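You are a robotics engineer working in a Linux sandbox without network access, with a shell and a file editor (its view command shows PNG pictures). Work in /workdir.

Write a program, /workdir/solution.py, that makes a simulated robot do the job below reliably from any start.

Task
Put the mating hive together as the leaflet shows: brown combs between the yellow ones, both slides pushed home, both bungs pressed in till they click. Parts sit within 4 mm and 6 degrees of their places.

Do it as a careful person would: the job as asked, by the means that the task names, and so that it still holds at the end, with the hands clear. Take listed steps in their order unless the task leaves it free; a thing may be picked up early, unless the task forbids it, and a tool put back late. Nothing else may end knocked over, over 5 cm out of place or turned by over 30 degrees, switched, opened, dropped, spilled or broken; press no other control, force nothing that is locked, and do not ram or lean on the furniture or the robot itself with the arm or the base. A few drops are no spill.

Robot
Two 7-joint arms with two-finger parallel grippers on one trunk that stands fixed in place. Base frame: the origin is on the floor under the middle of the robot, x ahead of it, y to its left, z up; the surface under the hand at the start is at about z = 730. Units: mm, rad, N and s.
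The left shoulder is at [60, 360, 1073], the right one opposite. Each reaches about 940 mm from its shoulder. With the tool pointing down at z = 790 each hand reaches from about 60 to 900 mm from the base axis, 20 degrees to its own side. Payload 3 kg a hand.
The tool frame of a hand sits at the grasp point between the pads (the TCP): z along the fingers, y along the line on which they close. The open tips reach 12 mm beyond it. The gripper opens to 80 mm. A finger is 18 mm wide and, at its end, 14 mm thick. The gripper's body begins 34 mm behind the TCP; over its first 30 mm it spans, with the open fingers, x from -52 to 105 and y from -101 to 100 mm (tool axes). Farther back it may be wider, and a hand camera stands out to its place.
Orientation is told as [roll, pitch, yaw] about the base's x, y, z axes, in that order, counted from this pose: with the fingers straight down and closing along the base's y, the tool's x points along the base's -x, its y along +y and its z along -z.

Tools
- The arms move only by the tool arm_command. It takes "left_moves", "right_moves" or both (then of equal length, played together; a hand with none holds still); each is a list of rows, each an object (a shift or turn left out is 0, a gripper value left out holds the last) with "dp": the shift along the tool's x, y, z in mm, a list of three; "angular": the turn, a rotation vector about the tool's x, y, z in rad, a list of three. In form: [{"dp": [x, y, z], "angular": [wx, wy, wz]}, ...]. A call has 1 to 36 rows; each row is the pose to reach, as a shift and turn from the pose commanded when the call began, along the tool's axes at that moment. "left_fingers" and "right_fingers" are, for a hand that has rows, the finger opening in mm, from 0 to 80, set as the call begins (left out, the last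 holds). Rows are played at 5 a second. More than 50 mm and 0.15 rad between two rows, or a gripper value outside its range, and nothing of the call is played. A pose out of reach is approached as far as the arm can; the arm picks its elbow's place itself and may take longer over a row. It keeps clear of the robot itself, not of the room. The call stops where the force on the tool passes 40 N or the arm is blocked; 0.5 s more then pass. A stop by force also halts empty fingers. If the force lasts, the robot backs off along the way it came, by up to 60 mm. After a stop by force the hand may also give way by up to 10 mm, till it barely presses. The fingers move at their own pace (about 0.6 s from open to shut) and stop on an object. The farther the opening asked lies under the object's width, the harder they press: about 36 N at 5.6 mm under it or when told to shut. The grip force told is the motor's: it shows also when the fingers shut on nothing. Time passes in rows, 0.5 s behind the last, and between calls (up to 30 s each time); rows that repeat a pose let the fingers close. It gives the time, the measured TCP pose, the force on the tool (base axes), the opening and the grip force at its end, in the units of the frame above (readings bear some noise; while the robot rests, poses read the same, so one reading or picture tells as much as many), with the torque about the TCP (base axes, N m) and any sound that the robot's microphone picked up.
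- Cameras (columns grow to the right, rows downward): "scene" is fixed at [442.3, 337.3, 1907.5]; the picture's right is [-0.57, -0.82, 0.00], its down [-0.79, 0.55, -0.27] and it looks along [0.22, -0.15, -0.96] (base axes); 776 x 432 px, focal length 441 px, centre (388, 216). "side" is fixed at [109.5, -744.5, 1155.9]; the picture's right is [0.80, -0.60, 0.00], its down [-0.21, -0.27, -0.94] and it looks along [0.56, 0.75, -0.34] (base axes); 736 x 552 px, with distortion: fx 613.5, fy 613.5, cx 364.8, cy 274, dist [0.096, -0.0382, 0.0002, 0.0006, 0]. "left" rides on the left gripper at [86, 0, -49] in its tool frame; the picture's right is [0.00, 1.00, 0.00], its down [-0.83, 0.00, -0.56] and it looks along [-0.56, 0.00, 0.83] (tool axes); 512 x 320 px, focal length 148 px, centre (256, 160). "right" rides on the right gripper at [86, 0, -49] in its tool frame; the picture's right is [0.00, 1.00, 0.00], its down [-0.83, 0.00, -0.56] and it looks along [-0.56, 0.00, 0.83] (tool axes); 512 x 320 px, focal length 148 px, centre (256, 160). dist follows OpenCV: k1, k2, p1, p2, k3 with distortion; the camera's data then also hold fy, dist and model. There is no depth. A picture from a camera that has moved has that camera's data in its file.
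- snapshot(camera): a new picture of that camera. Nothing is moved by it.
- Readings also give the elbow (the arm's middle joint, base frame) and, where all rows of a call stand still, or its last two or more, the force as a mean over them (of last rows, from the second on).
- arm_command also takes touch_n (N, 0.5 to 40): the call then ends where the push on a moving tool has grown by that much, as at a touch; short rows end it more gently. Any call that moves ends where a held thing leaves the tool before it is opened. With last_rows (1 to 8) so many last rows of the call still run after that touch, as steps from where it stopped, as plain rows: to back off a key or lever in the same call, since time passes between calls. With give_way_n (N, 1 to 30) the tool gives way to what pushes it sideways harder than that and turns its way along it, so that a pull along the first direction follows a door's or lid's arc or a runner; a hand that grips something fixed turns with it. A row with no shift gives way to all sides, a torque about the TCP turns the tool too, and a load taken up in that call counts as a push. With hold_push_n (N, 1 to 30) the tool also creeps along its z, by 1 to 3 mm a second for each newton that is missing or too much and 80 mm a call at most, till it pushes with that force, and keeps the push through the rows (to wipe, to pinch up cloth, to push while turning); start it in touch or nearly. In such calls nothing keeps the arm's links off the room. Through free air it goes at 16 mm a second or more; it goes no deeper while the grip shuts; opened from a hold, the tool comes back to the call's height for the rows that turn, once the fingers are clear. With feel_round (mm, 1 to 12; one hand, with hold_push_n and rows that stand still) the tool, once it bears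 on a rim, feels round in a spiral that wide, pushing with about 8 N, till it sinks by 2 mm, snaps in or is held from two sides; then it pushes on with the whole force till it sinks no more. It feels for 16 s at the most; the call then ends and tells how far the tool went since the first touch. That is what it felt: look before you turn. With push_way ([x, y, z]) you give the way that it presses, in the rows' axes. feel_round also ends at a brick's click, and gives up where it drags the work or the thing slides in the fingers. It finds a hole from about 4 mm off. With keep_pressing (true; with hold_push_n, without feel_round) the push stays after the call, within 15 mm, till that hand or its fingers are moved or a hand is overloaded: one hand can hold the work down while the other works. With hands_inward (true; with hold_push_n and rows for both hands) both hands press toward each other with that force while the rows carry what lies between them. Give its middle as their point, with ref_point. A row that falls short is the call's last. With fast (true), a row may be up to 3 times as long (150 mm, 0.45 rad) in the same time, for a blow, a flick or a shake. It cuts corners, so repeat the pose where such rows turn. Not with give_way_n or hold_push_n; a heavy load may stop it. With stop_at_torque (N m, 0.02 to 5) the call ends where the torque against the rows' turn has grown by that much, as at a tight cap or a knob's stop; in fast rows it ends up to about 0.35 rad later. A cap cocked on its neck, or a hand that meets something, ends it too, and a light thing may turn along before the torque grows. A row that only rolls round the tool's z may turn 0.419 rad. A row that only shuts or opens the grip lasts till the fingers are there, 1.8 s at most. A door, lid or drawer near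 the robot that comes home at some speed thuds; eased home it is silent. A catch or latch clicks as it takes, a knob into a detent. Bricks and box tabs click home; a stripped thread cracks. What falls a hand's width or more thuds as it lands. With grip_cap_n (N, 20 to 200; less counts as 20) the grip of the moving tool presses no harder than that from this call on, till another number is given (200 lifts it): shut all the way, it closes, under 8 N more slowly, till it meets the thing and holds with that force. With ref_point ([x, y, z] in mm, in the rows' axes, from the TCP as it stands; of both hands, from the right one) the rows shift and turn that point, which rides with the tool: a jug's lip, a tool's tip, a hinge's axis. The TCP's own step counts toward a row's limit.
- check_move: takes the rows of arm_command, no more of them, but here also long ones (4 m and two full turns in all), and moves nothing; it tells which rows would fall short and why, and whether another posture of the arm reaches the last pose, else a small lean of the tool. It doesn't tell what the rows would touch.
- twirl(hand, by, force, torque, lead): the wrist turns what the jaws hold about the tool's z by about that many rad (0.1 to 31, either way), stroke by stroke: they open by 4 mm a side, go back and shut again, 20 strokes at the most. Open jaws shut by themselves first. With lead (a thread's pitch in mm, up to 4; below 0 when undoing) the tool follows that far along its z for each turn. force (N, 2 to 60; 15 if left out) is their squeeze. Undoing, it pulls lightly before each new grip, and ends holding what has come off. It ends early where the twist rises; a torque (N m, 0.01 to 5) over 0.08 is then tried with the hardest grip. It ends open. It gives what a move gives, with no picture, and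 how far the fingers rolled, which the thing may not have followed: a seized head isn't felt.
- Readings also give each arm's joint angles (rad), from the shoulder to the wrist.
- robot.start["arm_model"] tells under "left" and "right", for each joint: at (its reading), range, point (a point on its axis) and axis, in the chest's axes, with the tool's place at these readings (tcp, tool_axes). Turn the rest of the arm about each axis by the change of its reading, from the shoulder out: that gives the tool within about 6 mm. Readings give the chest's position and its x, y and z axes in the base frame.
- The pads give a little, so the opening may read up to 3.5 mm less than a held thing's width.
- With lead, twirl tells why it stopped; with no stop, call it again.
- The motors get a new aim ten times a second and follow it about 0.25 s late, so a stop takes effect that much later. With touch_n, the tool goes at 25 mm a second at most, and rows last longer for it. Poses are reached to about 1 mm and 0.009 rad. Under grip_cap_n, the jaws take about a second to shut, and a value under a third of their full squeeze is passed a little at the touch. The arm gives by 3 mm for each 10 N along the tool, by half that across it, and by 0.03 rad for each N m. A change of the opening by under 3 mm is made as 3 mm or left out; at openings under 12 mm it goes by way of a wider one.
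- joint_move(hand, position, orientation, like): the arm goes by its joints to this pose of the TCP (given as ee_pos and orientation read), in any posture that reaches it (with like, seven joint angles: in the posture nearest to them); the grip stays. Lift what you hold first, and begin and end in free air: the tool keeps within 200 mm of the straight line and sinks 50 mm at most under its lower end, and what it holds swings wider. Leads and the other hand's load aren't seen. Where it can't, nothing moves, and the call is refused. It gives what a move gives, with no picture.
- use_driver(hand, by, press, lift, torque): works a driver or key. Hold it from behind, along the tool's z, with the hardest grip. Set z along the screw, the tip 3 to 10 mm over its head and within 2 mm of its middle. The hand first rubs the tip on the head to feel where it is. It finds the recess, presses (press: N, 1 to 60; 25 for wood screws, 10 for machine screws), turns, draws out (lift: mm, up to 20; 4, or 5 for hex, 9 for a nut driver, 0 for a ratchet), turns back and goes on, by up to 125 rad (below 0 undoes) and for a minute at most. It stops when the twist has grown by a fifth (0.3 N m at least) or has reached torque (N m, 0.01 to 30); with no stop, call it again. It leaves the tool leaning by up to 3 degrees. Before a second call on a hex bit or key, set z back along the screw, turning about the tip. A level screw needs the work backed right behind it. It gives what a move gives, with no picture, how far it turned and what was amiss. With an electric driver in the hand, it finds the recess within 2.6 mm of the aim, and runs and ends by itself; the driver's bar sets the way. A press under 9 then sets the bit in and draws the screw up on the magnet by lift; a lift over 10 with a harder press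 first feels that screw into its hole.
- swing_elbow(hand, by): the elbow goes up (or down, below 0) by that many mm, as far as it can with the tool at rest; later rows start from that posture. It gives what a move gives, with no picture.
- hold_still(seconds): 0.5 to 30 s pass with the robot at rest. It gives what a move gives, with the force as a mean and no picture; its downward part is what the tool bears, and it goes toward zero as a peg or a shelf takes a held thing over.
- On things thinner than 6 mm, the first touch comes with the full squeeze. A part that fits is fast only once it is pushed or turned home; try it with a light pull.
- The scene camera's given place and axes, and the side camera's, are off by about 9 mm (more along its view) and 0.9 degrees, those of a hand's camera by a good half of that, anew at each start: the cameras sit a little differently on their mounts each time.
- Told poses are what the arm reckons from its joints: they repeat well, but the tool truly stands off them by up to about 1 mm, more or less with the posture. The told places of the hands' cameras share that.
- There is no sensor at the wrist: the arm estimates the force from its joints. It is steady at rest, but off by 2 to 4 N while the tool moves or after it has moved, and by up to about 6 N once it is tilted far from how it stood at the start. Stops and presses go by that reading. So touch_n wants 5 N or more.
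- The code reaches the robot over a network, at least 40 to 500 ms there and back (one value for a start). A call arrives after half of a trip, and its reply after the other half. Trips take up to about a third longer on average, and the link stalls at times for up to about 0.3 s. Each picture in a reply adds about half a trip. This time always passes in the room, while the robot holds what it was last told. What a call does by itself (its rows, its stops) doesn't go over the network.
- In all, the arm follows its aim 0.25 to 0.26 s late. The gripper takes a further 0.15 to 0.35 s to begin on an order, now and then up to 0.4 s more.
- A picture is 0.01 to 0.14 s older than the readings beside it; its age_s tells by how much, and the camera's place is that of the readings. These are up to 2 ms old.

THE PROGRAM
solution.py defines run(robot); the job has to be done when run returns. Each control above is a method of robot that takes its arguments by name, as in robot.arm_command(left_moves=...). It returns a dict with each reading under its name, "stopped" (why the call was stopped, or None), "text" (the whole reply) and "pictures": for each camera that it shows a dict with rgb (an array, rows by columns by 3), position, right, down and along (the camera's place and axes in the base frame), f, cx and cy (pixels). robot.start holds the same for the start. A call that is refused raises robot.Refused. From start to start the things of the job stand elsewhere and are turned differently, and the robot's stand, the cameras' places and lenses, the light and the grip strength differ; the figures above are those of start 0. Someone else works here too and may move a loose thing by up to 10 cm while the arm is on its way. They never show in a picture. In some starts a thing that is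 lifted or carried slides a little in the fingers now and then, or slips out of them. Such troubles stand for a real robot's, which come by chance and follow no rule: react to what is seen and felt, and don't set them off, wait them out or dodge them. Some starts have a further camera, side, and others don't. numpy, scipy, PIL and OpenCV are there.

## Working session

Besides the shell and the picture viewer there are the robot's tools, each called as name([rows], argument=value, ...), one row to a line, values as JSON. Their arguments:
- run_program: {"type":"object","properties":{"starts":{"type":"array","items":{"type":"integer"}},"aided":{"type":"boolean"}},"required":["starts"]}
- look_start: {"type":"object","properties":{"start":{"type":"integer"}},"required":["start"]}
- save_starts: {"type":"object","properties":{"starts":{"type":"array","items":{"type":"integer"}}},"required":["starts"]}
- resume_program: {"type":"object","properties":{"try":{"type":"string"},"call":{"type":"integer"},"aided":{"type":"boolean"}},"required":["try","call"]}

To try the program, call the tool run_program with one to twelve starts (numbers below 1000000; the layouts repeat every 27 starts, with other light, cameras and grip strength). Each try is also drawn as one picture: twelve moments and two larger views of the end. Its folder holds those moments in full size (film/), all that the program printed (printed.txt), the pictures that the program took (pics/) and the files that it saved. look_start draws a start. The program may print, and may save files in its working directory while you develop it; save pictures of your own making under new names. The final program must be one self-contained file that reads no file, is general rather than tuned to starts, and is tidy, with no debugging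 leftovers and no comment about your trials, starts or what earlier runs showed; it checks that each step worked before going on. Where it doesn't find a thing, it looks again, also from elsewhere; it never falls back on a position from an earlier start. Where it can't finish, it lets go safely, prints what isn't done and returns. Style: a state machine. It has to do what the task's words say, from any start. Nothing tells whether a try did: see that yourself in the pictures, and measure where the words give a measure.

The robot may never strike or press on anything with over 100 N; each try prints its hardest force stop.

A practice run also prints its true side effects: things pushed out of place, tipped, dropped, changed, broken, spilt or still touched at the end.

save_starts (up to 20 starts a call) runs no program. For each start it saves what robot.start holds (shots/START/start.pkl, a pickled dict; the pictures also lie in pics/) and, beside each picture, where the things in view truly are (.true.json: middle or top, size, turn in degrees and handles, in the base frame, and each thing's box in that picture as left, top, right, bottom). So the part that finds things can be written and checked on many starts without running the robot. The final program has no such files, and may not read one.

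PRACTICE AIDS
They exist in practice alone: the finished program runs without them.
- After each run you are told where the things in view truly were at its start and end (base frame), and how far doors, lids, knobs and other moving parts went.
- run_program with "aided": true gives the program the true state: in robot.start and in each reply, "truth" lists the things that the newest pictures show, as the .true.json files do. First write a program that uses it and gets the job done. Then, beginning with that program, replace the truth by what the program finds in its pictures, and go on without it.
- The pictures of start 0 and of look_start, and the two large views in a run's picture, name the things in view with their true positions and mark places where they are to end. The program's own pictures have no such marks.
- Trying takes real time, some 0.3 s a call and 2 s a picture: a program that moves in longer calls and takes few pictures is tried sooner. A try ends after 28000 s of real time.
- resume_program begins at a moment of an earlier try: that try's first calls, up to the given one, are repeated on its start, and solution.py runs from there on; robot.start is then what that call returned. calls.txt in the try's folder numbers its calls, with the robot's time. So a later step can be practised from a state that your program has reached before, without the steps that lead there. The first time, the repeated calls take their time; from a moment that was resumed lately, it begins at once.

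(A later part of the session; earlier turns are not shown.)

```bash
cd /workdir && cat src/f_plan.py
```

```text
# ------------------------------------------------------------------ planning

Grip = namedtuple("Grip", "pose width opening cost")
Transfer = namedtuple("Transfer", "thing hand grip place track", defaults=[None])
Pull = namedtuple("Pull", "thing hand press way")
Push = namedtuple("Push", "thing hand poke")
FLIPS = (np.eye(4), HALF_TURN)
HOVER = 70.0
BENCH_EDGE = 545.0
TOPPLING_LEAN = 14.0


class Place:
    """Where a thing is to go: a pose on a host (or on the bench), and the way in as shifts from it.

    A plain number stands for a shift outward.  The catches are the stretches on which the thing could snag."""

    def __init__(self, host, pose, way=(10, 0), catches=(), outward=UP, leaning=False):
        self.host, self.pose, self.catches, self.leaning = host, pose, catches, leaning
        self.outward = np.array(outward, float)
        self.way = [self.outward * offset if np.isscalar(offset) else np.array(offset, float) for offset in way]

    def at(self, offset=(0, 0, 0)):
        return (self.host.pose if self.host else np.eye(4)) @ shift(*offset) @ self.pose

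    def miss(self, pose):
        """How far out of this place a thing at that pose is, and how far to the side of the way in."""
        offset = (self.host.pose[:3, :3].T if self.host else np.eye(3)) @ (pose - self.at())[:3, 3]
        return offset @ self.outward, offset - offset @ self.outward * self.outward


def present_place(thing):
    """The place in which a thing stands, for putting it back."""
    if not thing.host:
        return Place(None, thing.pose)
    way, catch = {"rack": (108, (9, 2)), "block": (30, (20, 14))}[thing.host.kind]
    return Place(thing.host, inverse(thing.host.pose) @ thing.pose, (way, 0), [catch])


def pinch(x, y, tip, yaw, tilt):
    """The tool pose that has the fingers' lowest corner at that height."""
    angle = np.radians(tilt)
    return tool_pose(x, y, tip + 12.6 * np.cos(angle) + 9.5 * abs(np.sin(angle)), yaw, tilt)


def poking(point, way, tool):
    """The pose, turned like tool, at which shut fingertips that come that way touch the point."""
    edge = apply(tool, [9.5 * np.clip(10 * tool[:3, 0] @ way, -1, 1), 0, 12])
    return shift(*(point - edge)) @ tool


def make_grips():
    def fan(x, y, tip, yaw, width, opening, tilts=(0, 10, 20, 30), cost=0.0):
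        return [Grip(pinch(x, y, tip, yaw + side, way * tilt), width, opening, cost + 0.5 * (tilt / 30) ** 2)
                for tilt in tilts for way in (1, -1)[:1 + (tilt > 0)] for side in (0, 180)]

    def leaning(x, z, lean, width, opening, cost):
        return [Grip(tool_pose(x, 0, z, 0, lean) @ flip, width, opening, cost) for flip in FLIPS]

    return {
        "body": [grip for y in (-62, 62) for x in (-88, -45, 0, 36, 90)
                 for grip in fan(x, y, 88, 0, 14, 36, (0, 15), abs(x) / 200)],
        "floor": [Grip(tool_pose(0, -24.5, 17, 90, tilt), 22.6, 45, (tilt - 22) / 20) for tilt in (22, 27)]
        + fan(0, -20.5, 4, 90, 22.6, 45, (0,), 1.0),
        "gate": [grip for lean in (5, 15, 25, 35, 45, 55, 70, 90, 110)
                 for grip in leaning(-18.5, 70 if lean < 30 else 67, lean, 15.2, 34, 0.5 * ((lean - 25) / 30) ** 2)]
        + [Grip(tool_pose(-16, 0, 65.5, 0, 90) @ turn("z", side), 17, 34, 2) for side in (-90, 90)],
        "gate edges": [grip for x, z, opening in ((0, 58, 76), (0, 64, 68), (5, 28, 70)) for lean in range(-120, 30, 12)
                       for grip in leaning(x, z, lean, 59.6, opening, (76 - opening) / 20)],
        "grid": fan(0, 0, 82, 90, 3.8, 24),
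        "feeder": fan(0, 0, 78, 0, 8, 30, (0, 8, 16, 24)),
        "comb": fan(0, 0, 77, 90, 16, 28, (0, 10, 20, 28, 35)) + fan(0, 0, 83, 90, 16, 22.5, cost=1.0),
        "foundation": fan(0, 0, 85.5, 90, 16, 28, (0, 10, 20, 28, 35)) + fan(0, 0, 85.5, 90, 16, 22.5, cost=1.0),
        "crown": fan(0, 0, 8.5, 0, 14.6, 40) + fan(0, 0, 8.5, 90, 54, 78, cost=0.2),
        "bung": [grip for yaw in range(0, 180, 30) for grip in fan(0, 0, 10.5, yaw, 33.6, 56, (0, 15, 28))],
        "roof": fan(0, 0, 70, 0, 17.6, 42, (0, 10, 20, 30)),
    }


GRIPS = make_grips()
# Where shut fingertips can push a part home, in the axes of its host and from its origin, and at what cost.
POKES = {"floor": [(poking(np.array([x, y, z]), np.array([0, 1, 0]), tool_pose(0, 0, 0, 90 + yaw, tilt) @ flip),
                    abs(x) / 50 + abs(yaw) / 40 + abs(tilt - 28) / 30)
                   for x, y, z in ((0, -30.7, 11), (-50, -7.3, 9), (50, -7.3, 9))
                   for yaw in (0, -20, 20) for tilt in (16, 28, 36) for flip in FLIPS],
         "bung": [(poking(22.4 * UP, -UP, tool_pose(0, 0, 0, yaw, tilt)), abs(tilt) / 40)
                  for yaw in range(0, 360, 30) for tilt in (0, -15, 15, -28, 28)]}


def gap(one, pose, other, other_pose, limit):
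    """The distance between two shapes, or the limit if they are farther apart."""
    relative = inverse(other_pose) @ pose
    if np.linalg.norm(apply(relative, one.middle) - other.middle) > one.radius + other.radius + limit:
        return limit
    least = limit
    for source, target, T in ((one, other, relative), (other, one, inverse(relative))):
        points = apply(T, source.shell)
        points = points[((points > target.low - limit - 4) & (points < target.high + limit + 4)).all(1)]
        if not len(points):
            break
        least = min(least, target.distance(points).min())
    return least


def shape_clear(shape, pose, things, margin):
    return all(gap(shape, pose, thing.shape, thing.pose, margin) >= margin for thing in things)


def hand_clear(hand, tool, opening, things, margin=0.5):
    """Whether the fingers keep that margin from the bench and the things, and the rest of the arm a wider one."""
    for shape, pose in hand_bodies(tool, opening):
        room = margin if shape is FINGER else margin + 2.5
        if apply(pose, shape.corners)[:, 2].min() < TABLE + room or not shape_clear(shape, pose, things, room):
            return False
    centres, radii = Posture(hand, tool).balls()
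    return all((thing.shape.distance(apply(inverse(thing.pose), centres)) > radii + margin).all()
               for thing in things if apply(thing.pose, thing.shape.corners)[:, 2].max() > (centres[:, 2] - radii).min())


def effort(hand, *tools):
    """The worst strain in these poses; infinite if the arm can't take one of them."""
    worst = 0.0
    for tool in tools:
        posture = Posture(hand, tool)
        if not posture.feasible:
            return np.inf
        worst = max(worst, posture.strain)
    return worst


def above(tool, height):
    """The pose from which a hand comes down to this one; a tilted hand goes the last bit along its fingers."""
    return shift(z=height) @ tool @ shift(z=-7 * (tool[2, 2] > -0.97))


def shaft_clear(hand, tool, opening, things):
    """Whether a hand can come down to this pose."""
    shaft = [tool] + [above(tool, z) for z in (2, 10, 20, 40, HOVER, 110)]
    return all(hand_clear(hand, pose, opening, things) for pose in shaft)


def letting_go(thing, grip):
    """The opening at which a hand lets go."""
    return grip.width + 4 if thing.kind in FRAMES else grip.opening


def family(thing, things):
    """A thing with all that it carries."""
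    return [thing] + [member for guest in things if guest.host is thing for member in family(guest, things)]


def without(things, *unwanted):
    return [thing for thing in things if thing not in unwanted]


class Planner:
    """Finds ways to move one thing, with all that it carries, among the others."""

    def __init__(self, thing, things):
        self.thing, self.grips = thing, GRIPS[thing.kind]
        self.shunned = [(hand, id(grip)) for hand, grip in thing.failed_grips]
        self.rest_angle = GATE_RESTS[0] if thing.kind == "gate" else 0
        self.members = family(thing, things)
        self.others = without(things, *self.members)

    def copies(self, pose):
        """The thing and its guests as they would stand with the thing at that pose."""
        moved, copies = pose @ inverse(self.thing.pose), {}
        for member in self.members:
            copies[member] = Thing(member.kind, moved @ member.pose, host=copies.get(member.host))
        return list(copies.values())

    def options(self, poses, among=None):
        """The hands and grips whose arm can hold the thing in all these poses, easiest first."""
        if among is None:
            among = [(1.5 * self.shunned.count((hand, id(grip))), hand, grip) for hand in HANDS for grip in self.grips]
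        rated = [(max(cost, grip.cost + effort(hand, *(pose @ grip.pose for pose in poses))), hand, grip)
                 for cost, hand, grip in among]
        return sorted((option for option in rated if option[0] < np.inf), key=lambda option: option[0])

    def takes(self, pose, among=None):
        return self.options([pose, shift(z=HOVER) @ pose], among)

    def puts(self, place, among=None):
        return self.options([place.at(offset) for offset in place.way], among)

    def can_take(self, hand, grip, pose):
        return shaft_clear(hand, pose @ grip.pose, grip.opening, self.others + self.copies(pose))

    def can_put(self, hand, grip, place):
        end = place.at(place.way[-1])
        falling = [Thing("gate", leaned(end, lean)) for lean in (30, 45, 60)] if place.leaning else []
        return (shaft_clear(hand, end @ grip.pose, letting_go(self.thing, grip), self.others + self.copies(end) + falling)
                and all(hand_clear(hand, place.at(offset) @ grip.pose, grip.width, self.others) for offset in place.way))

    def way_free(self, place):
        """Whether the thing itself has room on its way in."""
        hive = place.host and (place.host.host or place.host)
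        strangers = without(self.others, *family(hive, self.others)) if hive else self.others
        return all(shape_clear(member.shape, member.pose, strangers, 3 if place.host else 14)
                   for offset in place.way for member in self.copies(place.at(offset)))

    def beginnings(self):
        """The hands and grips that can take the thing from where it is."""
        return (option for option in self.takes(self.thing.pose) if self.can_take(*option[1:], self.thing.pose))

    def endings(self, places):
        """The hands and grips that can put the thing in one of these places."""
        return (option for place in places if self.way_free(place) for option in self.puts(place)
                if self.can_put(*option[1:], place))

    def direct(self, places, pose=None):
        """The easiest transfer with one grip to any of these places, or None."""
        pose = self.thing.pose if pose is None else pose
        takes = self.takes(pose)
        options = [(*option, place) for place in places if self.way_free(place) for option in self.puts(place, takes)]
        for _, hand, grip, place in sorted(options, key=lambda option: option[0]):
            if self.can_take(hand, grip, pose) and self.can_put(hand, grip, place):
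                return Transfer(self.thing, hand, grip, place)
        return None

    def rests(self, places):
        """Free poses on the bench from which one grip takes the thing to one of these places."""
        rest = resting(self.thing.kind, turn("y", self.rest_angle))
        endings = {(hand, id(grip)): (cost, hand, grip) for cost, hand, grip in self.endings(places[:4])
                   if (rest @ grip.pose)[2, 2] < -0.6}
        spots = sorted(itertools.product(range(590, 760, 30), range(-320, 321, 40)),
                       key=lambda spot: np.hypot(3 * (spot[0] - 600), spot[1]))
        for x, y in spots[:60] if endings else ():
            rated = []
            for yaw in range(0, 30 if self.thing.kind == "bung" else 360, 30):
                pose = on_table(x, y, yaw) @ rest
                if apply(pose, self.thing.shape.corners)[:, 0].min() > BENCH_EDGE and self.way_free(Place(None, pose)):
                    options = self.takes(pose, endings.values())[:4]
                    rated.append((next((cost for cost, hand, grip in options if self.can_take(hand, grip, pose)), 9), pose))
            yield from (pose for cost, pose in sorted(rated, key=lambda pair: pair[0]) if cost < 1.8)

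    def relay(self, places):
        """A transfer to a place on the bench from which the thing can be taken on, or None."""
        rest = turn("y", self.rest_angle)
        beginnings = [option for option in self.beginnings() if (rest @ option[2].pose)[2, 2] < -0.6]
        for pose in itertools.islice(self.rests(places), 40 if beginnings else 0):
            for _, hand, grip in self.puts(Place(None, pose), beginnings)[:6]:
                if self.can_put(hand, grip, Place(None, pose)):
                    return Transfer(self.thing, hand, grip, Place(None, pose))
        return None

    def push(self, place):
        """The easiest way to push the thing home in that place, or None."""
        seat = place.host.pose @ shift(*place.pose[:3, 3])
        start = shift(*(max(place.miss(self.thing.pose)[0], 0) + 9) * place.host.pose[:3, :3] @ place.outward) @ seat
        rated = [(cost + effort(hand, seat @ poke, above(start @ poke, 45)), hand, poke)
                 for hand in HANDS for poke, cost in POKES[self.thing.kind]]
        for cost, hand, poke in sorted(rated, key=lambda option: option[0]):
            if (cost < np.inf and shaft_clear(hand, start @ poke, 0, self.others + [self.thing])
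                    and hand_clear(hand, seat @ poke, 0, self.others)):
                return Push(self.thing, hand, inverse(place.host.pose) @ seat @ poke)
        return None

    def find(self, places):
        """The next move that brings the thing toward one of these places, or None."""
        last_resort = {"gate": self.turn_over, "roof": self.pull}.get(self.thing.kind, lambda _: None)
        return self.direct(places) or self.relay(places) or last_resort(places)

    def turn_over(self, places):
        """A move toward tipping the gate onto its back, held by its edges, when its tab can't be gripped as it is."""
        edges = Planner(self.thing, self.others + [self.thing])
        edges.grips, edges.rest_angle = GRIPS["gate edges"], GATE_RESTS[1]
        flats = itertools.islice(self.rests(places), 12 * any(edges.beginnings()))
        leans = [Place(None, leaned(flat, TOPPLING_LEAN), leaning=True) for flat in flats]
        return edges.direct(leans) or edges.relay(leans) if leans else None

    def pull(self, places):
        """How to press on the ridge of a roof that is out of reach and slide it nearer, or None."""
        pose, pulls = self.thing.pose, []
        hand = "left" if pose[1, 3] > 0 else "right"
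        shoulder = np.array([60, 360 * SIDE[hand], TABLE])
        for along in (0, -70, 70, -120, 120) if any(self.endings(places)) else ():
            point = apply(pose, [along, 0, self.thing.shape.high[2]])
            heading = np.degrees(np.arctan2(*(point - shoulder)[1::-1]))
            presses = (pinch(*point + 4 * UP, heading, tilt) for tilt in (0, 10, 20, 30, 38, 45))
            press = next((press for press in presses if effort(hand, press, shift(z=HOVER) @ press) < 1
                          and shaft_clear(hand, press, 0, self.others + [self.thing])), None)
            for angle in () if press is None else (0, 30, -30, 60, -60):
                step, moved = apply(turn("z", heading + angle), [-20, 0, 0]), pose
                for count in range(1, 9):
                    moved = towed(moved, along, step)
                    if not (shape_clear(self.thing.shape, moved, self.others, 12)
                            and hand_clear(hand, shift(*count * step) @ press, 0, self.others + self.copies(moved))):
                        break
                    pulls.append((count + abs(along) / 60, moved, Pull(self.thing, hand, press, count * step)))
        for _, moved, pull in sorted(pulls, key=lambda option: option[0]):
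            if self.direct(places, moved) and self.direct(places, shift(x=15) @ moved):
                return pull
        return min(pulls, key=lambda option: np.linalg.norm(option[1][:3, 3] - shoulder), default=[None])[-1]


def towed(pose, along, step, gyration=140.0):
    """Where a thing slides to when a point on its x axis is moved by that step."""
    forward, sideways, _ = pose[:3, :3].T @ step
    share = sideways / (along ** 2 + gyration ** 2)
    return pose @ shift(forward, share * gyration ** 2) @ turn("z", np.degrees(share * along))


def leaned(pose, lean):
    """The pose of a gate that has the same bottom edge on the bench and leans backward by that angle."""
    return on_table(*apply(pose, [2, 0, 0])[:2], yaw_of(pose @ turn("z", 90)) - 90) @ turn("y", lean) @ shift(x=-2)


def route(hand, start, end, opening, things, load=None):
    """A path up from start, across and down to end that is clear, for a load (in the tool's frame) too."""
    def free(tool):
        return ((load is None or shape_clear(load.shape, tool @ load.pose, things, 8))
                and Posture(hand, tool).stretch < FULL_STRETCH + 2 and hand_clear(hand, tool, opening, things, 8))

    level = max(start[2, 3], end[2, 3])
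    for rise in range(0, 260, 20):
        ends = [within_reach(hand, shift(z=level + rise - pose[2, 3]) @ pose) for pose in (start, end)]
        line = [ends[0]] + sweep(hand, *ends)
        for bulge in (0, 45, 90)[:1 + 2 * (len(line) > 6)]:
            path = [shift(x=-bulge * np.sin(np.pi * k / (len(line) - 1))) @ tool for k, tool in enumerate(line)]
            if all(free(path[k]) for k in np.argsort(np.arange(len(path)) * 0.618 % 1)):
                return path + [end]
    return None


def awkwardness(x, y, yaw, step):
    """How badly the body stands for that step.  The slides need room in front of it, the rest wants it near."""
    depth = x - (815 if step.kind in ("floor", "gate") else 730)
    return (depth / 45) ** 2 + ((y + 15) / 60) ** 2 + (wrap(yaw + 90) / 20) ** 2


class Stands:
    """Where on the bench the body can be slid to, and by which way."""

    GRID = np.stack(np.meshgrid(np.arange(700, 1001, 10), np.arange(-260, 201, 10), np.arange(-180, 180, 5), indexing="ij"), -1)

    def __init__(self, body, things):
        self.body, self.planner, self.nodes = body, Planner(body, things), self.GRID.reshape(-1, 3)
        self.room = self._room()
        toll = 1 + (np.maximum(24 - self.room, 0) / 6) ** 3 + np.maximum(self.nodes[:, 0] - 890, 0) / 15
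        index, links = np.arange(len(self.nodes)).reshape(self.GRID.shape[:3]), []
        for step in list(itertools.product((-1, 0, 1), repeat=3))[:13]:
            a, b = index.ravel(), np.roll(index, step, (0, 1, 2)).ravel()
            near = (abs(self.nodes[a, :2] - self.nodes[b, :2]) <= 10).all(1)
            links.append(np.c_[a, b, np.linalg.norm(step) * (toll[a] + toll[b]) / 2][near])
        a, b, length = np.vstack(links).T
        self.here = np.r_[body.pose[:2, 3], yaw_of(body.pose)]
        start = np.argmin(np.hypot(*(self.nodes[:, :2] - self.here[:2]).T) + abs(wrap(self.nodes[:, 2] - self.here[2])))
        graph = csr_matrix((length, (a.astype(int), b.astype(int))), shape=(len(toll), len(toll)))
        self.cost, self.previous = dijkstra(graph, False, start, return_predecessors=True)

    def _room(self):
        """For each stand, the distance between the body's outline and the nearest other thing."""
        def cells(points):
            return np.clip((points[..., :2] - (400, -800)) / 2, 0, 799).round().astype(np.int32)

        free = np.ones((800, 800), np.uint8)
        for thing in self.planner.others:
            cv2.fillConvexPoly(free, cv2.convexHull(cells(apply(thing.pose, thing.shape.corners))), 0)
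        distance = 2 * (cv2.distanceTransform(free, cv2.DIST_L2, 5) - cv2.distanceTransform(1 - free, cv2.DIST_L2, 5))
        outline = np.vstack([apply(member.pose, member.shape.edge_points[::3]) for member in self.planner.copies(np.eye(4))])
        outline = outline[(outline[:, 2] < 20) & ((abs(outline[:, :2]) > (135, 68)).any(1))]
        room = np.zeros(self.GRID.shape[:3])
        for k, yaw in enumerate(self.GRID[0, 0, :, 2]):
            where = cells(self.GRID[:, :, k, None, :2] + apply(turn("z", yaw), outline)[:, :2])
            room[:, :, k] = distance[where[..., 1], where[..., 0]].min(-1)
        return room.ravel()

    def suits(self, node, step, part, direct):
        """Whether the step can be done with the body there, or a little off that stand."""
        for slack in ((3, 0, 0), (-3, 3, 0), (-3, -3, 0)):
            copies = self.planner.copies(on_table(*self.nodes[node] + slack))
            things = self.planner.others + copies
            if any(copy.kind == "floor" and not Planner(copy, things).push(leaflet()[0].places(copies[0])[0]) for copy in copies):
                return False
            mover, places = Planner(part, things), step.places(next(copy for copy in copies if copy.kind == step.host))
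            if part not in self.planner.members and not (mover.direct(places) if direct else mover.find(places)):
                return False
        return True

    def better(self, step, part, gain=-np.inf):
        """The first drag toward a stand that suits the step and is by that gain less awkward, or None."""
        rating = awkwardness(*self.nodes.T, step)
        allowed = (self.room > 9) & (self.cost > 0) & (abs(self.nodes[:, 2] + 90) <= 20) & (rating < awkwardness(*self.here, step) - gain)
        goals = np.flatnonzero(allowed)
        goals = goals[np.argsort((rating + self.cost / 40 + np.maximum(20 - self.room, 0) / 10)[goals])]
        goal = next(itertools.chain((node for node in goals[:900] if self.suits(node, step, part, True)),
                                    (node for node in goals[:900:23] if self.suits(node, step, part, False))), None)
        return None if goal is None else self._drag(self._path(goal))

    def _path(self, node):
        nodes = [node]
        while self.previous[nodes[-1]] >= 0:
            nodes.append(self.previous[nodes[-1]])
        stands = np.vstack([self.here] + [self.nodes[k] for k in (nodes[:-1] or nodes)[::-1]])
        stands[:, 2] = np.unwrap(stands[:, 2], period=360)
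        for _ in range(3):
            stands[1:-1] = (stands[:-2] + stands[1:-1] + stands[2:]) / 3
        return [on_table(*stand) for stand in stands]

    def _drag(self, path):
        """The grip that takes the body farthest along the path."""
        planner, rated = self.planner, []
        for _, hand, grip in planner.takes(path[0]):
            strains = list(itertools.takewhile(lambda strain: strain < 1.3, (effort(hand, pose @ grip.pose) for pose in path)))
            if len(strains) > 1:
                rated.append((grip.cost + max(strains) - len(strains) - 3 * (len(strains) == len(path)), len(strains), hand, grip))
        for _, count, hand, grip in sorted(rated, key=lambda option: option[0]):
            if (planner.can_take(hand, grip, path[0]) and planner.can_take(hand, grip, path[count - 1])
                    and all(hand_clear(hand, pose @ grip.pose, grip.width, planner.others, 5) for pose in path[:count:2])):
                return Transfer(self.body, hand, grip, Place(None, path[count - 1]), path[1:count])
        return None


# ---------------------------------------------------------------- the leaflet

class Step:
    """One part's place in the hive, and how far the work on it has come."""

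    def __init__(self, name, kind, seat, way, *catches, host="body", outward=UP):
        self.name, self.kind, self.seat, self.way, self.catches = name, kind, seat, way, catches
        self.host, self.outward = host, outward
        self.thing, self.done, self.clicked = None, False, False
        self.plans = self.pushes = self.setbacks = 0

    def places(self, host):
        turns = {"floor": (0,), "gate": (0,), "bung": range(0, 360, 30)}.get(self.kind, (0, 180))
        return [Place(host, self.seat @ turn("z", angle), self.way, self.catches, self.outward) for angle in turns]

    def place(self):
        """The place that the step's part is nearest to."""
        return min(self.places(self.thing.host), key=lambda place: apart(place.at(), self.thing.pose)[1])

    def misses(self):
        """How far the part is out of its place, to the side of it, and turned from it."""
        if not (self.thing and self.thing.host and self.thing.host.kind == self.host):
            return np.inf, np.inf, np.inf
        place, pose = self.place(), self.thing.pose
        out, aside = place.miss(pose)
        return out, np.linalg.norm(aside), lean_of(pose) if self.kind == "bung" else apart(place.at(), pose)[1]

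    def entered(self):
        """Whether the part only wants a push."""
        out, aside, angle = self.misses()
        return self.kind in POKES and out < self.catches[-1][0] + 3 and aside < 5 and angle < 12

    def accept(self):
        """Notes the step as done.  All but the crown board is held in place more exactly than it can be measured."""
        self.done = True
        if self.kind != "crown":
            self.thing.pose = self.place().at()

    def seated(self, slack=0.0):
        """Whether the part is in its place; a bung must have clicked, or be right down after the hardest pushes."""
        out, aside, angle = self.misses()
        if self.kind == "bung":
            return (self.clicked or self.pushes > 2 and out < 1.2) and max(abs(out), aside) < 5
        return (-4 < out - slack < (1.8 if self.kind == "floor" else 3.0) and angle < 5.5
                and aside - slack < (2.2 if self.kind == "crown" else 3.3))


def leaflet():
    return ([Step("floor slide", "floor", shift(0, -69, 8.7), [(0, -134, 25), 134, 70, 14], (128, 119), outward=(0, -1, 0)),
             Step("entrance slide", "gate", shift(-139, 0, 16.5), [(-10, 0, 66), 62, 0], (53, 47)),
             Step("queen grid", "grid", shift(GROOVE, 0, 17), [120, 0], (94, 87)),
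             Step("feeder", "feeder", shift(95.5, 0, 17), [120, 0], (108, 90))]
            + [Step(f"brown comb {k}", "comb", shift(NOTCHES[k], 0, 29), [108, 0], (14, 2)) for k in (2, 1, 3)]
            + [Step("yellow frame by the grid", "foundation", shift(NOTCHES[4], 0, 29), [108, 7.5], (14, 8)),
               Step("yellow frame by the entrance", "foundation", shift(NOTCHES[0], 0, 29), [108, 11.5], (14, 12)),
               Step("crown board", "crown", shift(0, 0, 125), [20, 0], (3, 2))]
            + [Step(f"bung {k + 1}", "bung", shift(x, 0, 0), [22, 0], (7, 5), host="crown") for k, x in enumerate(HOLES)]
            + [Step("roof", "roof", shift(0, 0, 111.5), [52, 0], (22, 17), (14, 9))])
```

```bash
cd /workdir && cat src/h_job.py
```

```text
# ---------------------------------------------------------- the state machine

# Poses of the left hand (x, y, z, yaw, tilt), mirrored for the right one: two rounds of the bench, and out of the way.
TOURS = ([(600, 300, 1080, 0, -15), (690, 170, 1060, -35, -5), (790, 300, 1050, 0, 3), (700, 400, 1050, -90, -15),
          (690, 500, 1060, 30, -8)],
         [(640, 110, 1040, 0, -12), (770, 130, 1050, -40, 12), (700, 280, 1040, 40, -10), (780, 430, 1050, 10, 5),
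          (620, 450, 1040, -30, -18)])
PARKING = (490, 400, 1060, -50, 15)
PATIENCE = 8  # Setbacks in one step.
MOST_MOVES = 20  # Plans for one step.
TIME_LIMIT = 2400
NUDGES = np.array([(0, 0), (0, 0), (1, 0), (-1, 0), (0, 1), (0, -1), (1.5, 1.5), (-1.5, 1.5), (-1.5, -1.5), (1.5, -1.5)])
PLAY = {"floor": 2.0, "feeder": 1.5, "roof": 1.6}


def vantage(hand, x, y, z, yaw, tilt):
    return tool_pose(x, y * SIDE[hand], z, yaw * SIDE[hand], tilt)


class State(Enum):
    SURVEY = auto()
    CHOOSE = auto()
    PLAN = auto()
    APPROACH = auto()
    GRIP = auto()
    DRAG = auto()
    PULL = auto()
    CARRY = auto()
    INSERT = auto()
    RELEASE = auto()
    PUSH = auto()
    CHECK = auto()
    REVIEW = auto()
    RECOVER = auto()
    SEARCH = auto()
    FINISH = auto()
    END = auto()


class Job:
    """Each state is a method of the same name that gives the next state."""

    def __init__(self, robot):
        self.arms, self.bench, self.steps = Arms(robot), Bench(), leaflet()
        self.step, self.move, self.origin, self.lost, self.likely = self.steps[0], None, None, None, []
        self.reviews, self.tours = ["crown", "roof", None], 0

    def run(self, state=State.SURVEY):
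        while state is not State.END:
            try:
                state = getattr(self, state.name.lower())()
            except (Trouble, Lost, self.arms.robot.Refused) as setback:
                print(f"{self.step.name}: {setback}")
                self.step.setbacks += 1
                self.lost = getattr(setback, "thing", None)
                hopeless = self.step.setbacks > PATIENCE + 3 * bool(self.bench.held)
                state = State.END if state is State.FINISH else State.FINISH if hopeless else State.RECOVER

    # Helpers

    def go(self, hand, end, opening, **options):
        """Takes a hand, with what it holds, to a pose by a clear route."""
        arms = self.arms
        load = self.bench.held if self.bench.held and self.bench.held.hand == hand else None
        if max(apart(arms.tool(hand), end)) < 1.5 and (load or abs(arms.opening(hand) - opening) < 3):
            return
        path = route(hand, arms.tool(hand), end, max(opening, arms.opening(hand)), self.bench.standing, load)
        if path is None:
            raise Trouble("no clear route")
        arms.travel(hand, *path, fingers=None if load else opening, **options)

    def park(self, hand):
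        self.go(hand, vantage(hand, *PARKING), 80)
        if self.arms.wound_up(hand):
            self.arms.unwind(hand)

    def reach(self, hand, end, opening):
        """Takes an empty hand to its next work, with the other one out of the way."""
        self.park(OTHER[hand])
        if self.arms.wound_up(hand):
            self.park(hand)
        self.go(hand, end, opening)

    def rise(self, hand, height=HOVER):
        tool = self.arms.tool(hand)
        self.arms.travel(hand, above(tool, 2), above(tool, 25), within_reach(hand, above(tool, height)), pace=15)

    def look(self):
        return [self.arms.snapshot(hand) for hand in HANDS]

    def tour(self):
        """Views of the whole bench from the free hands, from other places than the last time."""
        views, held = [], self.bench.held
        hands = without(HANDS, held and held.hand)
        for hand in hands:
            self.park(hand)
        if held:
            self.withdraw()
            self.go(held.hand, shift(z=40) @ vantage(held.hand, *PARKING), 0, pace=25, spin=5)
        for hand in hands:
            for spot in TOURS[self.tours % 2]:
                self.go(hand, vantage(hand, *spot), 80)
                views.append(self.arms.snapshot(hand))
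            self.park(hand)
        self.tours += 1
        return views

    def holding(self, offset):
        """The tool pose that has the held thing at that offset from its place."""
        return self.move.place.at(offset) @ inverse(self.move.thing.pose)

    def watch(self):
        """Measures the thing in hand and its host in the same pictures; gives how far out of its place it is."""
        thing, hand, _, place, _ = self.move
        views = self.look()
        self.bench.measure_held(thing, views)
        if place.host:
            self.bench.measure(place.host, views, (5, 3, 2))
        return place.miss(self.arms.tool(hand) @ thing.pose)[0]

    def align(self, offset):
        for _ in range(3):
            self.arms.travel(self.move.hand, self.holding(offset), pace=5, touch_n=9)
            self.watch()
            if max(apart(self.arms.aims[self.move.hand], self.holding(offset))) < 0.8:
                break

    def thread(self, first, last, aside):
        """Takes the thing in hand past a catch, trying a little to each side if it snags."""
        thing, hand, _, place, _ = self.move
        level = thing.kind == "floor"  # Its thin edge is stroked down over the slot till it finds it.
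        across, stroke = (np.array([UP, 0 * UP]), 2.5 * UP) if level else (np.eye(3)[:2], 0 * UP)
        marks = ((first + 4, 1), (0.8 * first + 0.2 * last, 1), (0.2 * first + 0.8 * last, -1), (last, 0))
        for nudge in NUDGES[:4 if level else None] @ across * PLAY.get(thing.kind, 1.0):
            offsets = [place.outward * out + stroke * share + aside + nudge for out, share in marks]
            self.align(offsets[0])
            touched = self.arms.move(hand, *map(self.holding, offsets), pace=1.5, touch_n=8)
            if touched:
                self.check_grip()
                self.arms.travel(hand, shift(*place.host.pose[:3, :3] @ place.outward * 3) @ self.arms.tool(hand), pace=2)
            if self.watch() < last + 2.5 and not touched:
                return
        raise Trouble("it doesn't go in")

    def check_grip(self):
        if self.arms.opening(self.move.hand) < self.move.grip.width / 2:
            raise Trouble("the fingers are empty")

    def withdraw(self):
        """Eases the thing in hand out of where it is."""
        thing, hand = self.move[:2]
        tool, way = self.arms.tool(hand), 22 * UP
        if thing.kind == "floor":
            slot = self.steps[0].places(self.bench.all("body")[0])[0]
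            out, aside = slot.miss(tool @ thing.pose)
            if -5 < out < 134 and np.linalg.norm(aside) < 7:
                way = slot.host.pose[:3, :3] @ slot.outward * (136 - out)
        self.arms.travel(hand, shift(*way) @ tool, pace=5)

    def let_go(self, thing, opening, host=None):
        hand = thing.hand
        self.bench.hand_over(thing, self.arms.tool(hand) @ thing.pose, host=host)
        self.arms.fingers(hand, opening)

    def next_step(self):
        return next((step for step in self.steps if not step.done), None)

    # States

    def survey(self):
        wanted, views = Counter(step.kind for step in self.steps) + Counter(["body"]), []
        for _ in range(3):
            views += self.tour()
            self.bench.things = identify(views[-20:])
            missing = wanted - Counter(thing.kind for thing in self.bench.things)
            if not missing:
                return State.CHOOSE
        print("Not found:", ", ".join(missing))
        return State.FINISH

    def choose(self):
        step = self.next_step()
        if self.reviews and self.reviews[0] == (step and step.kind):
            return State.REVIEW
        self.step = step or self.step
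        return State.PLAN if step else State.FINISH

    def plan(self):
        step, things = self.step, self.bench.things
        step.plans += 1
        if step.setbacks > PATIENCE or step.plans > MOST_MOVES or self.arms.reply["clock"] > TIME_LIMIT:
            return State.FINISH
        parts = [step.thing] if step.thing else without(self.bench.all(step.kind), *(other.thing for other in self.steps))
        body, places = self.bench.all("body")[0], step.places(self.bench.all(step.host)[0])
        planners = [Planner(part, things) for part in parts]
        ideas = [lambda: step.entered() and step.pushes < 3 and planners[0].push(step.place()),
                 lambda: step.kind == "grid" and Stands(body, things).better(step, parts[0], 1.5),
                 *(partial(planner.direct, places) for planner in planners),
                 lambda: step.entered() and planners[0].push(step.place()),
                 lambda: planners[0].find(places),
                 lambda: (step.entered() or not step.thing) and Stands(body, things).better(step, parts[0])]
        self.move = next(filter(None, (idea() for idea in ideas)), None)
        if self.move is None and max(step.misses()) < 7:
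            print(f"{step.name}: it may be a little off its place, but can't be reached to mend that")
            step.accept()
            return State.CHOOSE
        if self.move is None:
            step.setbacks += 2
            raise Trouble("no way to do it")
        return {Transfer: State.APPROACH, Pull: State.PULL, Push: State.PUSH}[type(self.move)]

    def approach(self):
        thing, hand, grip, _, _ = self.move
        planned = thing.pose
        self.reach(hand, above(planned @ grip.pose, HOVER), grip.opening)
        self.bench.locate(thing, self.look())
        return State.PLAN if max(apart(planned, thing.pose)) > 5 else State.GRIP

    def grip(self):
        thing, hand, grip, place, track = self.move
        arms = self.arms
        arms.travel(hand, above(thing.pose @ grip.pose, 28), pace=15)
        self.bench.locate(thing, [arms.snapshot(hand)], (4, 2))
        tool = thing.pose @ grip.pose
        if (arms.move(hand, above(tool, 28), above(tool, 2), tool, pace=3, touch_n=9)
                or abs(arms.fingers(hand, 0) - grip.width) > 4):
            thing.failed_grips.append((hand, grip))
            raise Trouble("the fingers didn't get hold of the part")
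        if track:
            return State.DRAG
        self.origin = place if thing.host and thing.host.kind in ("body", "crown") else present_place(thing)
        self.bench.hand_over(thing, gripped(inverse(arms.tool(hand)) @ thing.pose, grip), hand)
        return State.CARRY

    def drag(self):
        thing, hand, grip, _, track = self.move
        # Scraping over the bench would shake the floor slide out, so once that is in the body is lifted a little.
        lift, tools = shift(z=12 if self.steps[0].thing else 2), [pose @ grip.pose for pose in track]
        try:
            self.arms.travel(hand, lift @ self.arms.tool(hand), *(lift @ tool for tool in tools), pace=10, spin=2.5)
            self.arms.travel(hand, tools[-1], pace=3)
        finally:
            reached = self.arms.tool(hand) @ inverse(grip.pose)
            self.bench.relocate(thing, on_table(*reached[:2, 3], yaw_of(reached)))
        self.arms.fingers(hand, grip.opening)
        self.rise(hand)
        self.bench.measure(thing, self.look(), (10, 6, 3, 2))
        return State.PLAN

    def pull(self):
        thing, hand, press, way = self.move
        planned = thing.pose
        self.reach(hand, above(press, HOVER), 0)
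        self.bench.measure(thing, self.look())
        if max(apart(planned, thing.pose)) > 5:
            return State.PLAN
        press = thing.pose @ inverse(planned) @ press
        self.arms.travel(hand, press, pace=12)
        if not self.arms.move(hand, shift(z=-12) @ press, pace=1.2, touch_n=7):
            raise Lost(thing)
        start = self.arms.tool(hand)
        self.arms.move(hand, shift(*way) @ start, pace=6, hold_push_n=12, push_way=(start[:3, :3].T @ -UP).tolist())
        along = apply(inverse(thing.pose), press[:3, 3])[0]
        before = thing.pose
        for _ in range(8):
            thing.pose = towed(thing.pose, along, (self.arms.tool(hand) - start)[:3, 3] / 8)
        self.rise(hand)
        self.bench.measure(thing, self.look(), (12, 6, 3, 2), [between(before, thing.pose, share) for share in (0, 0.5)])
        return State.PLAN

    def carry(self):
        thing, hand, grip, place, _ = self.move
        self.withdraw()
        self.go(hand, self.holding(place.way[0]), grip.width, pace=25, spin=5)
        return State.INSERT

    def insert(self):
        thing, hand, grip, place, _ = self.move
        arms, end = self.arms, place.way[-1] @ place.outward
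        out = self.watch()
        if place.catches:
            before = place.outward * (place.catches[0][0] + 4)
            arms.travel(hand, *map(self.holding, [*place.way[:-1][:2], before]), pace=5, touch_n=9)
        for first, out in place.catches:
            # The roof has to pass the crown board, which may lie a little off the body, before it meets the body.
            crown = thing.kind == "roof" and first > 15 and next(step for step in self.steps if step.kind == "crown")
            self.thread(first, out, crown.place().miss(crown.thing.pose)[1] if crown else 0)
        if out > end + 9:
            arms.travel(hand, self.holding(place.outward * (end + 6)), pace=5, touch_n=10)
            self.watch()
        firm = thing.kind == "gate" and bool(place.host)
        arms.move(hand, self.holding(place.outward * (end or (-8 if firm else -1.5))), pace=1.2, touch_n=16 if firm else 7)
        self.check_grip()
        return State.RELEASE

    def release(self):
        thing, hand, grip, place, _ = self.move
        self.let_go(thing, letting_go(thing, grip), place.host)
        if not place.host:
            thing.pose = leaned(place.pose, 90) if place.leaning else place.pose
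            thing.rests = place.leaning or place is not self.origin or lean_of(place.pose) < 1
        elif place.host.kind == self.step.host:
            self.step.thing, self.step.pushes = thing, 0
        self.rise(hand, 45)
        return State.PLAN if self.step.entered() else State.CHECK

    def push(self):
        thing, hand, poke = self.move
        step, arms, place = self.step, self.arms, self.step.place()

        def tool(out):
            return place.host.pose @ shift(*place.outward * out) @ poke

        self.reach(hand, above(tool(max(step.misses()[0], 0) + 9), 45), 0)
        self.bench.locate(thing, self.look(), place=place)
        if step.seated():
            step.accept()
            return State.CHOOSE
        if not step.entered():
            raise Trouble("it isn't in its way in")
        start, clicks = tool(max(step.misses()[0], 0) + 9), arms.clicks
        step.pushes += 1
        arms.travel(hand, above(start, 45), above(start, 2), start, pace=5, touch_n=9)
        if thing.kind == "floor":
            arms.move(hand, tool(-3), pace=2, touch_n=12)
        else:
            for depth, pace in ((5, 2), (10, 2), (15, 2), (20, 2), (30, 1 + step.pushes * 2)):
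                if arms.move(hand, tool(-depth), pace=pace) or arms.clicks > clicks:
                    break
            step.clicked |= arms.clicks > clicks
        arms.travel(hand, tool(9), above(tool(9), 45), pace=8, fingers=None)
        thing.pose = place.host.pose @ place.pose
        return State.CHECK

    def check(self):
        thing, step = self.move.thing, self.step
        if not (thing.host and thing.host.kind == step.host):
            self.bench.locate(thing, self.look(), (8, 5, 3, 2))
            return State.PLAN
        views = self.look()
        self.bench.locate(thing, views, place=step.place())
        if not step.seated():
            self.rise(self.move.hand, 50)
            self.bench.locate(thing, views + self.look(), place=step.place())
        if not step.seated():
            raise Trouble("it isn't home")
        step.accept()
        return State.CHOOSE

    def review(self):
        """Looks over all that is done before it is covered, and at the end."""
        body = self.bench.all("body")[0]
        covered = {"crown": (), "roof": ("grid", "feeder", "comb", "foundation"),
                   None: ("grid", "feeder", "comb", "foundation", "crown", "bung")}[self.reviews.pop(0)]
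        x, y, _ = apply(body.pose, [0, -25 - 20 * len(covered) / 4, 0])
        hand = "left" if y > 20 else "right"
        self.reach(hand, within_reach(hand, tool_pose(x, y, TABLE + 235, yaw_of(body.pose) + 90, 5)), 80)
        views = self.look()
        for step in self.steps:
            if step.done and step.kind not in covered:
                self.bench.locate(step.thing, views, place=step.place())
                if step.seated(0.7):
                    step.accept()
                else:
                    step.done, step.pushes = False, 0
        return State.CHOOSE

    def recover(self):
        arms, held = self.arms, self.bench.held
        self.likely = []
        if held and arms.fingers(held.hand, 0) < self.move.grip.width / 2:
            self.let_go(held, 30)
            self.lost, self.likely = held, [self.origin, self.move.place]
        elif held and not self.lost and (self.step.setbacks % 2 == 0 or self.step.setbacks > PATIENCE):
            held.failed_grips.append((held.hand, self.move.grip))
            self.move = self.move._replace(place=self.origin)
        for hand in without(HANDS, self.bench.held and self.bench.held.hand):
            if arms.tool(hand)[2, 3] < TABLE + 230:
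                if isinstance(self.move, Transfer) and 2 < arms.opening(hand) < self.move.grip.opening - 3:
                    arms.fingers(hand, min(arms.opening(hand) + 8, self.move.grip.opening))
                self.rise(hand)
        if self.bench.held:
            return State.SEARCH if self.lost else State.CARRY
        return State.SEARCH if self.lost or self.step.setbacks % 2 == 0 else State.CHOOSE

    def search(self):
        """Looks for a lost thing from here; failing that, looks at everything again from all round."""
        lost, bench = self.lost, self.bench
        if not (lost and bench.find_again(lost, self.look(), 170, self.likely) and lost.weakest > 0.5):
            views = self.tour()
            for thing in [thing for thing in bench.standing if not thing.host and thing is not lost]:
                try:
                    bench.measure(thing, nearest_views(views, thing, 5))
                except Lost:
                    bench.find_again(thing, views, 170)
            if lost and not bench.find_again(lost, views, 400, self.likely):
                raise Lost(lost)
        for step in self.steps:
            step.done = step.done and step.seated(0.7)
        return State.CARRY if bench.held else State.CHOOSE

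    def finish(self):
        for step in self.steps:
            if not step.done:
                print("Not done:", step.name)
        held = self.bench.held
        if held:
            hand, tool = held.hand, self.arms.tool(held.hand)
            lowest = apply(tool @ held.pose, held.shape.corners)[:, 2].min()
            self.arms.move(hand, shift(z=TABLE - lowest) @ tool, pace=4, touch_n=7)
            self.let_go(held, self.move.grip.opening)
            self.rise(hand)
        for hand in HANDS:
            self.park(hand)
        return State.END
```

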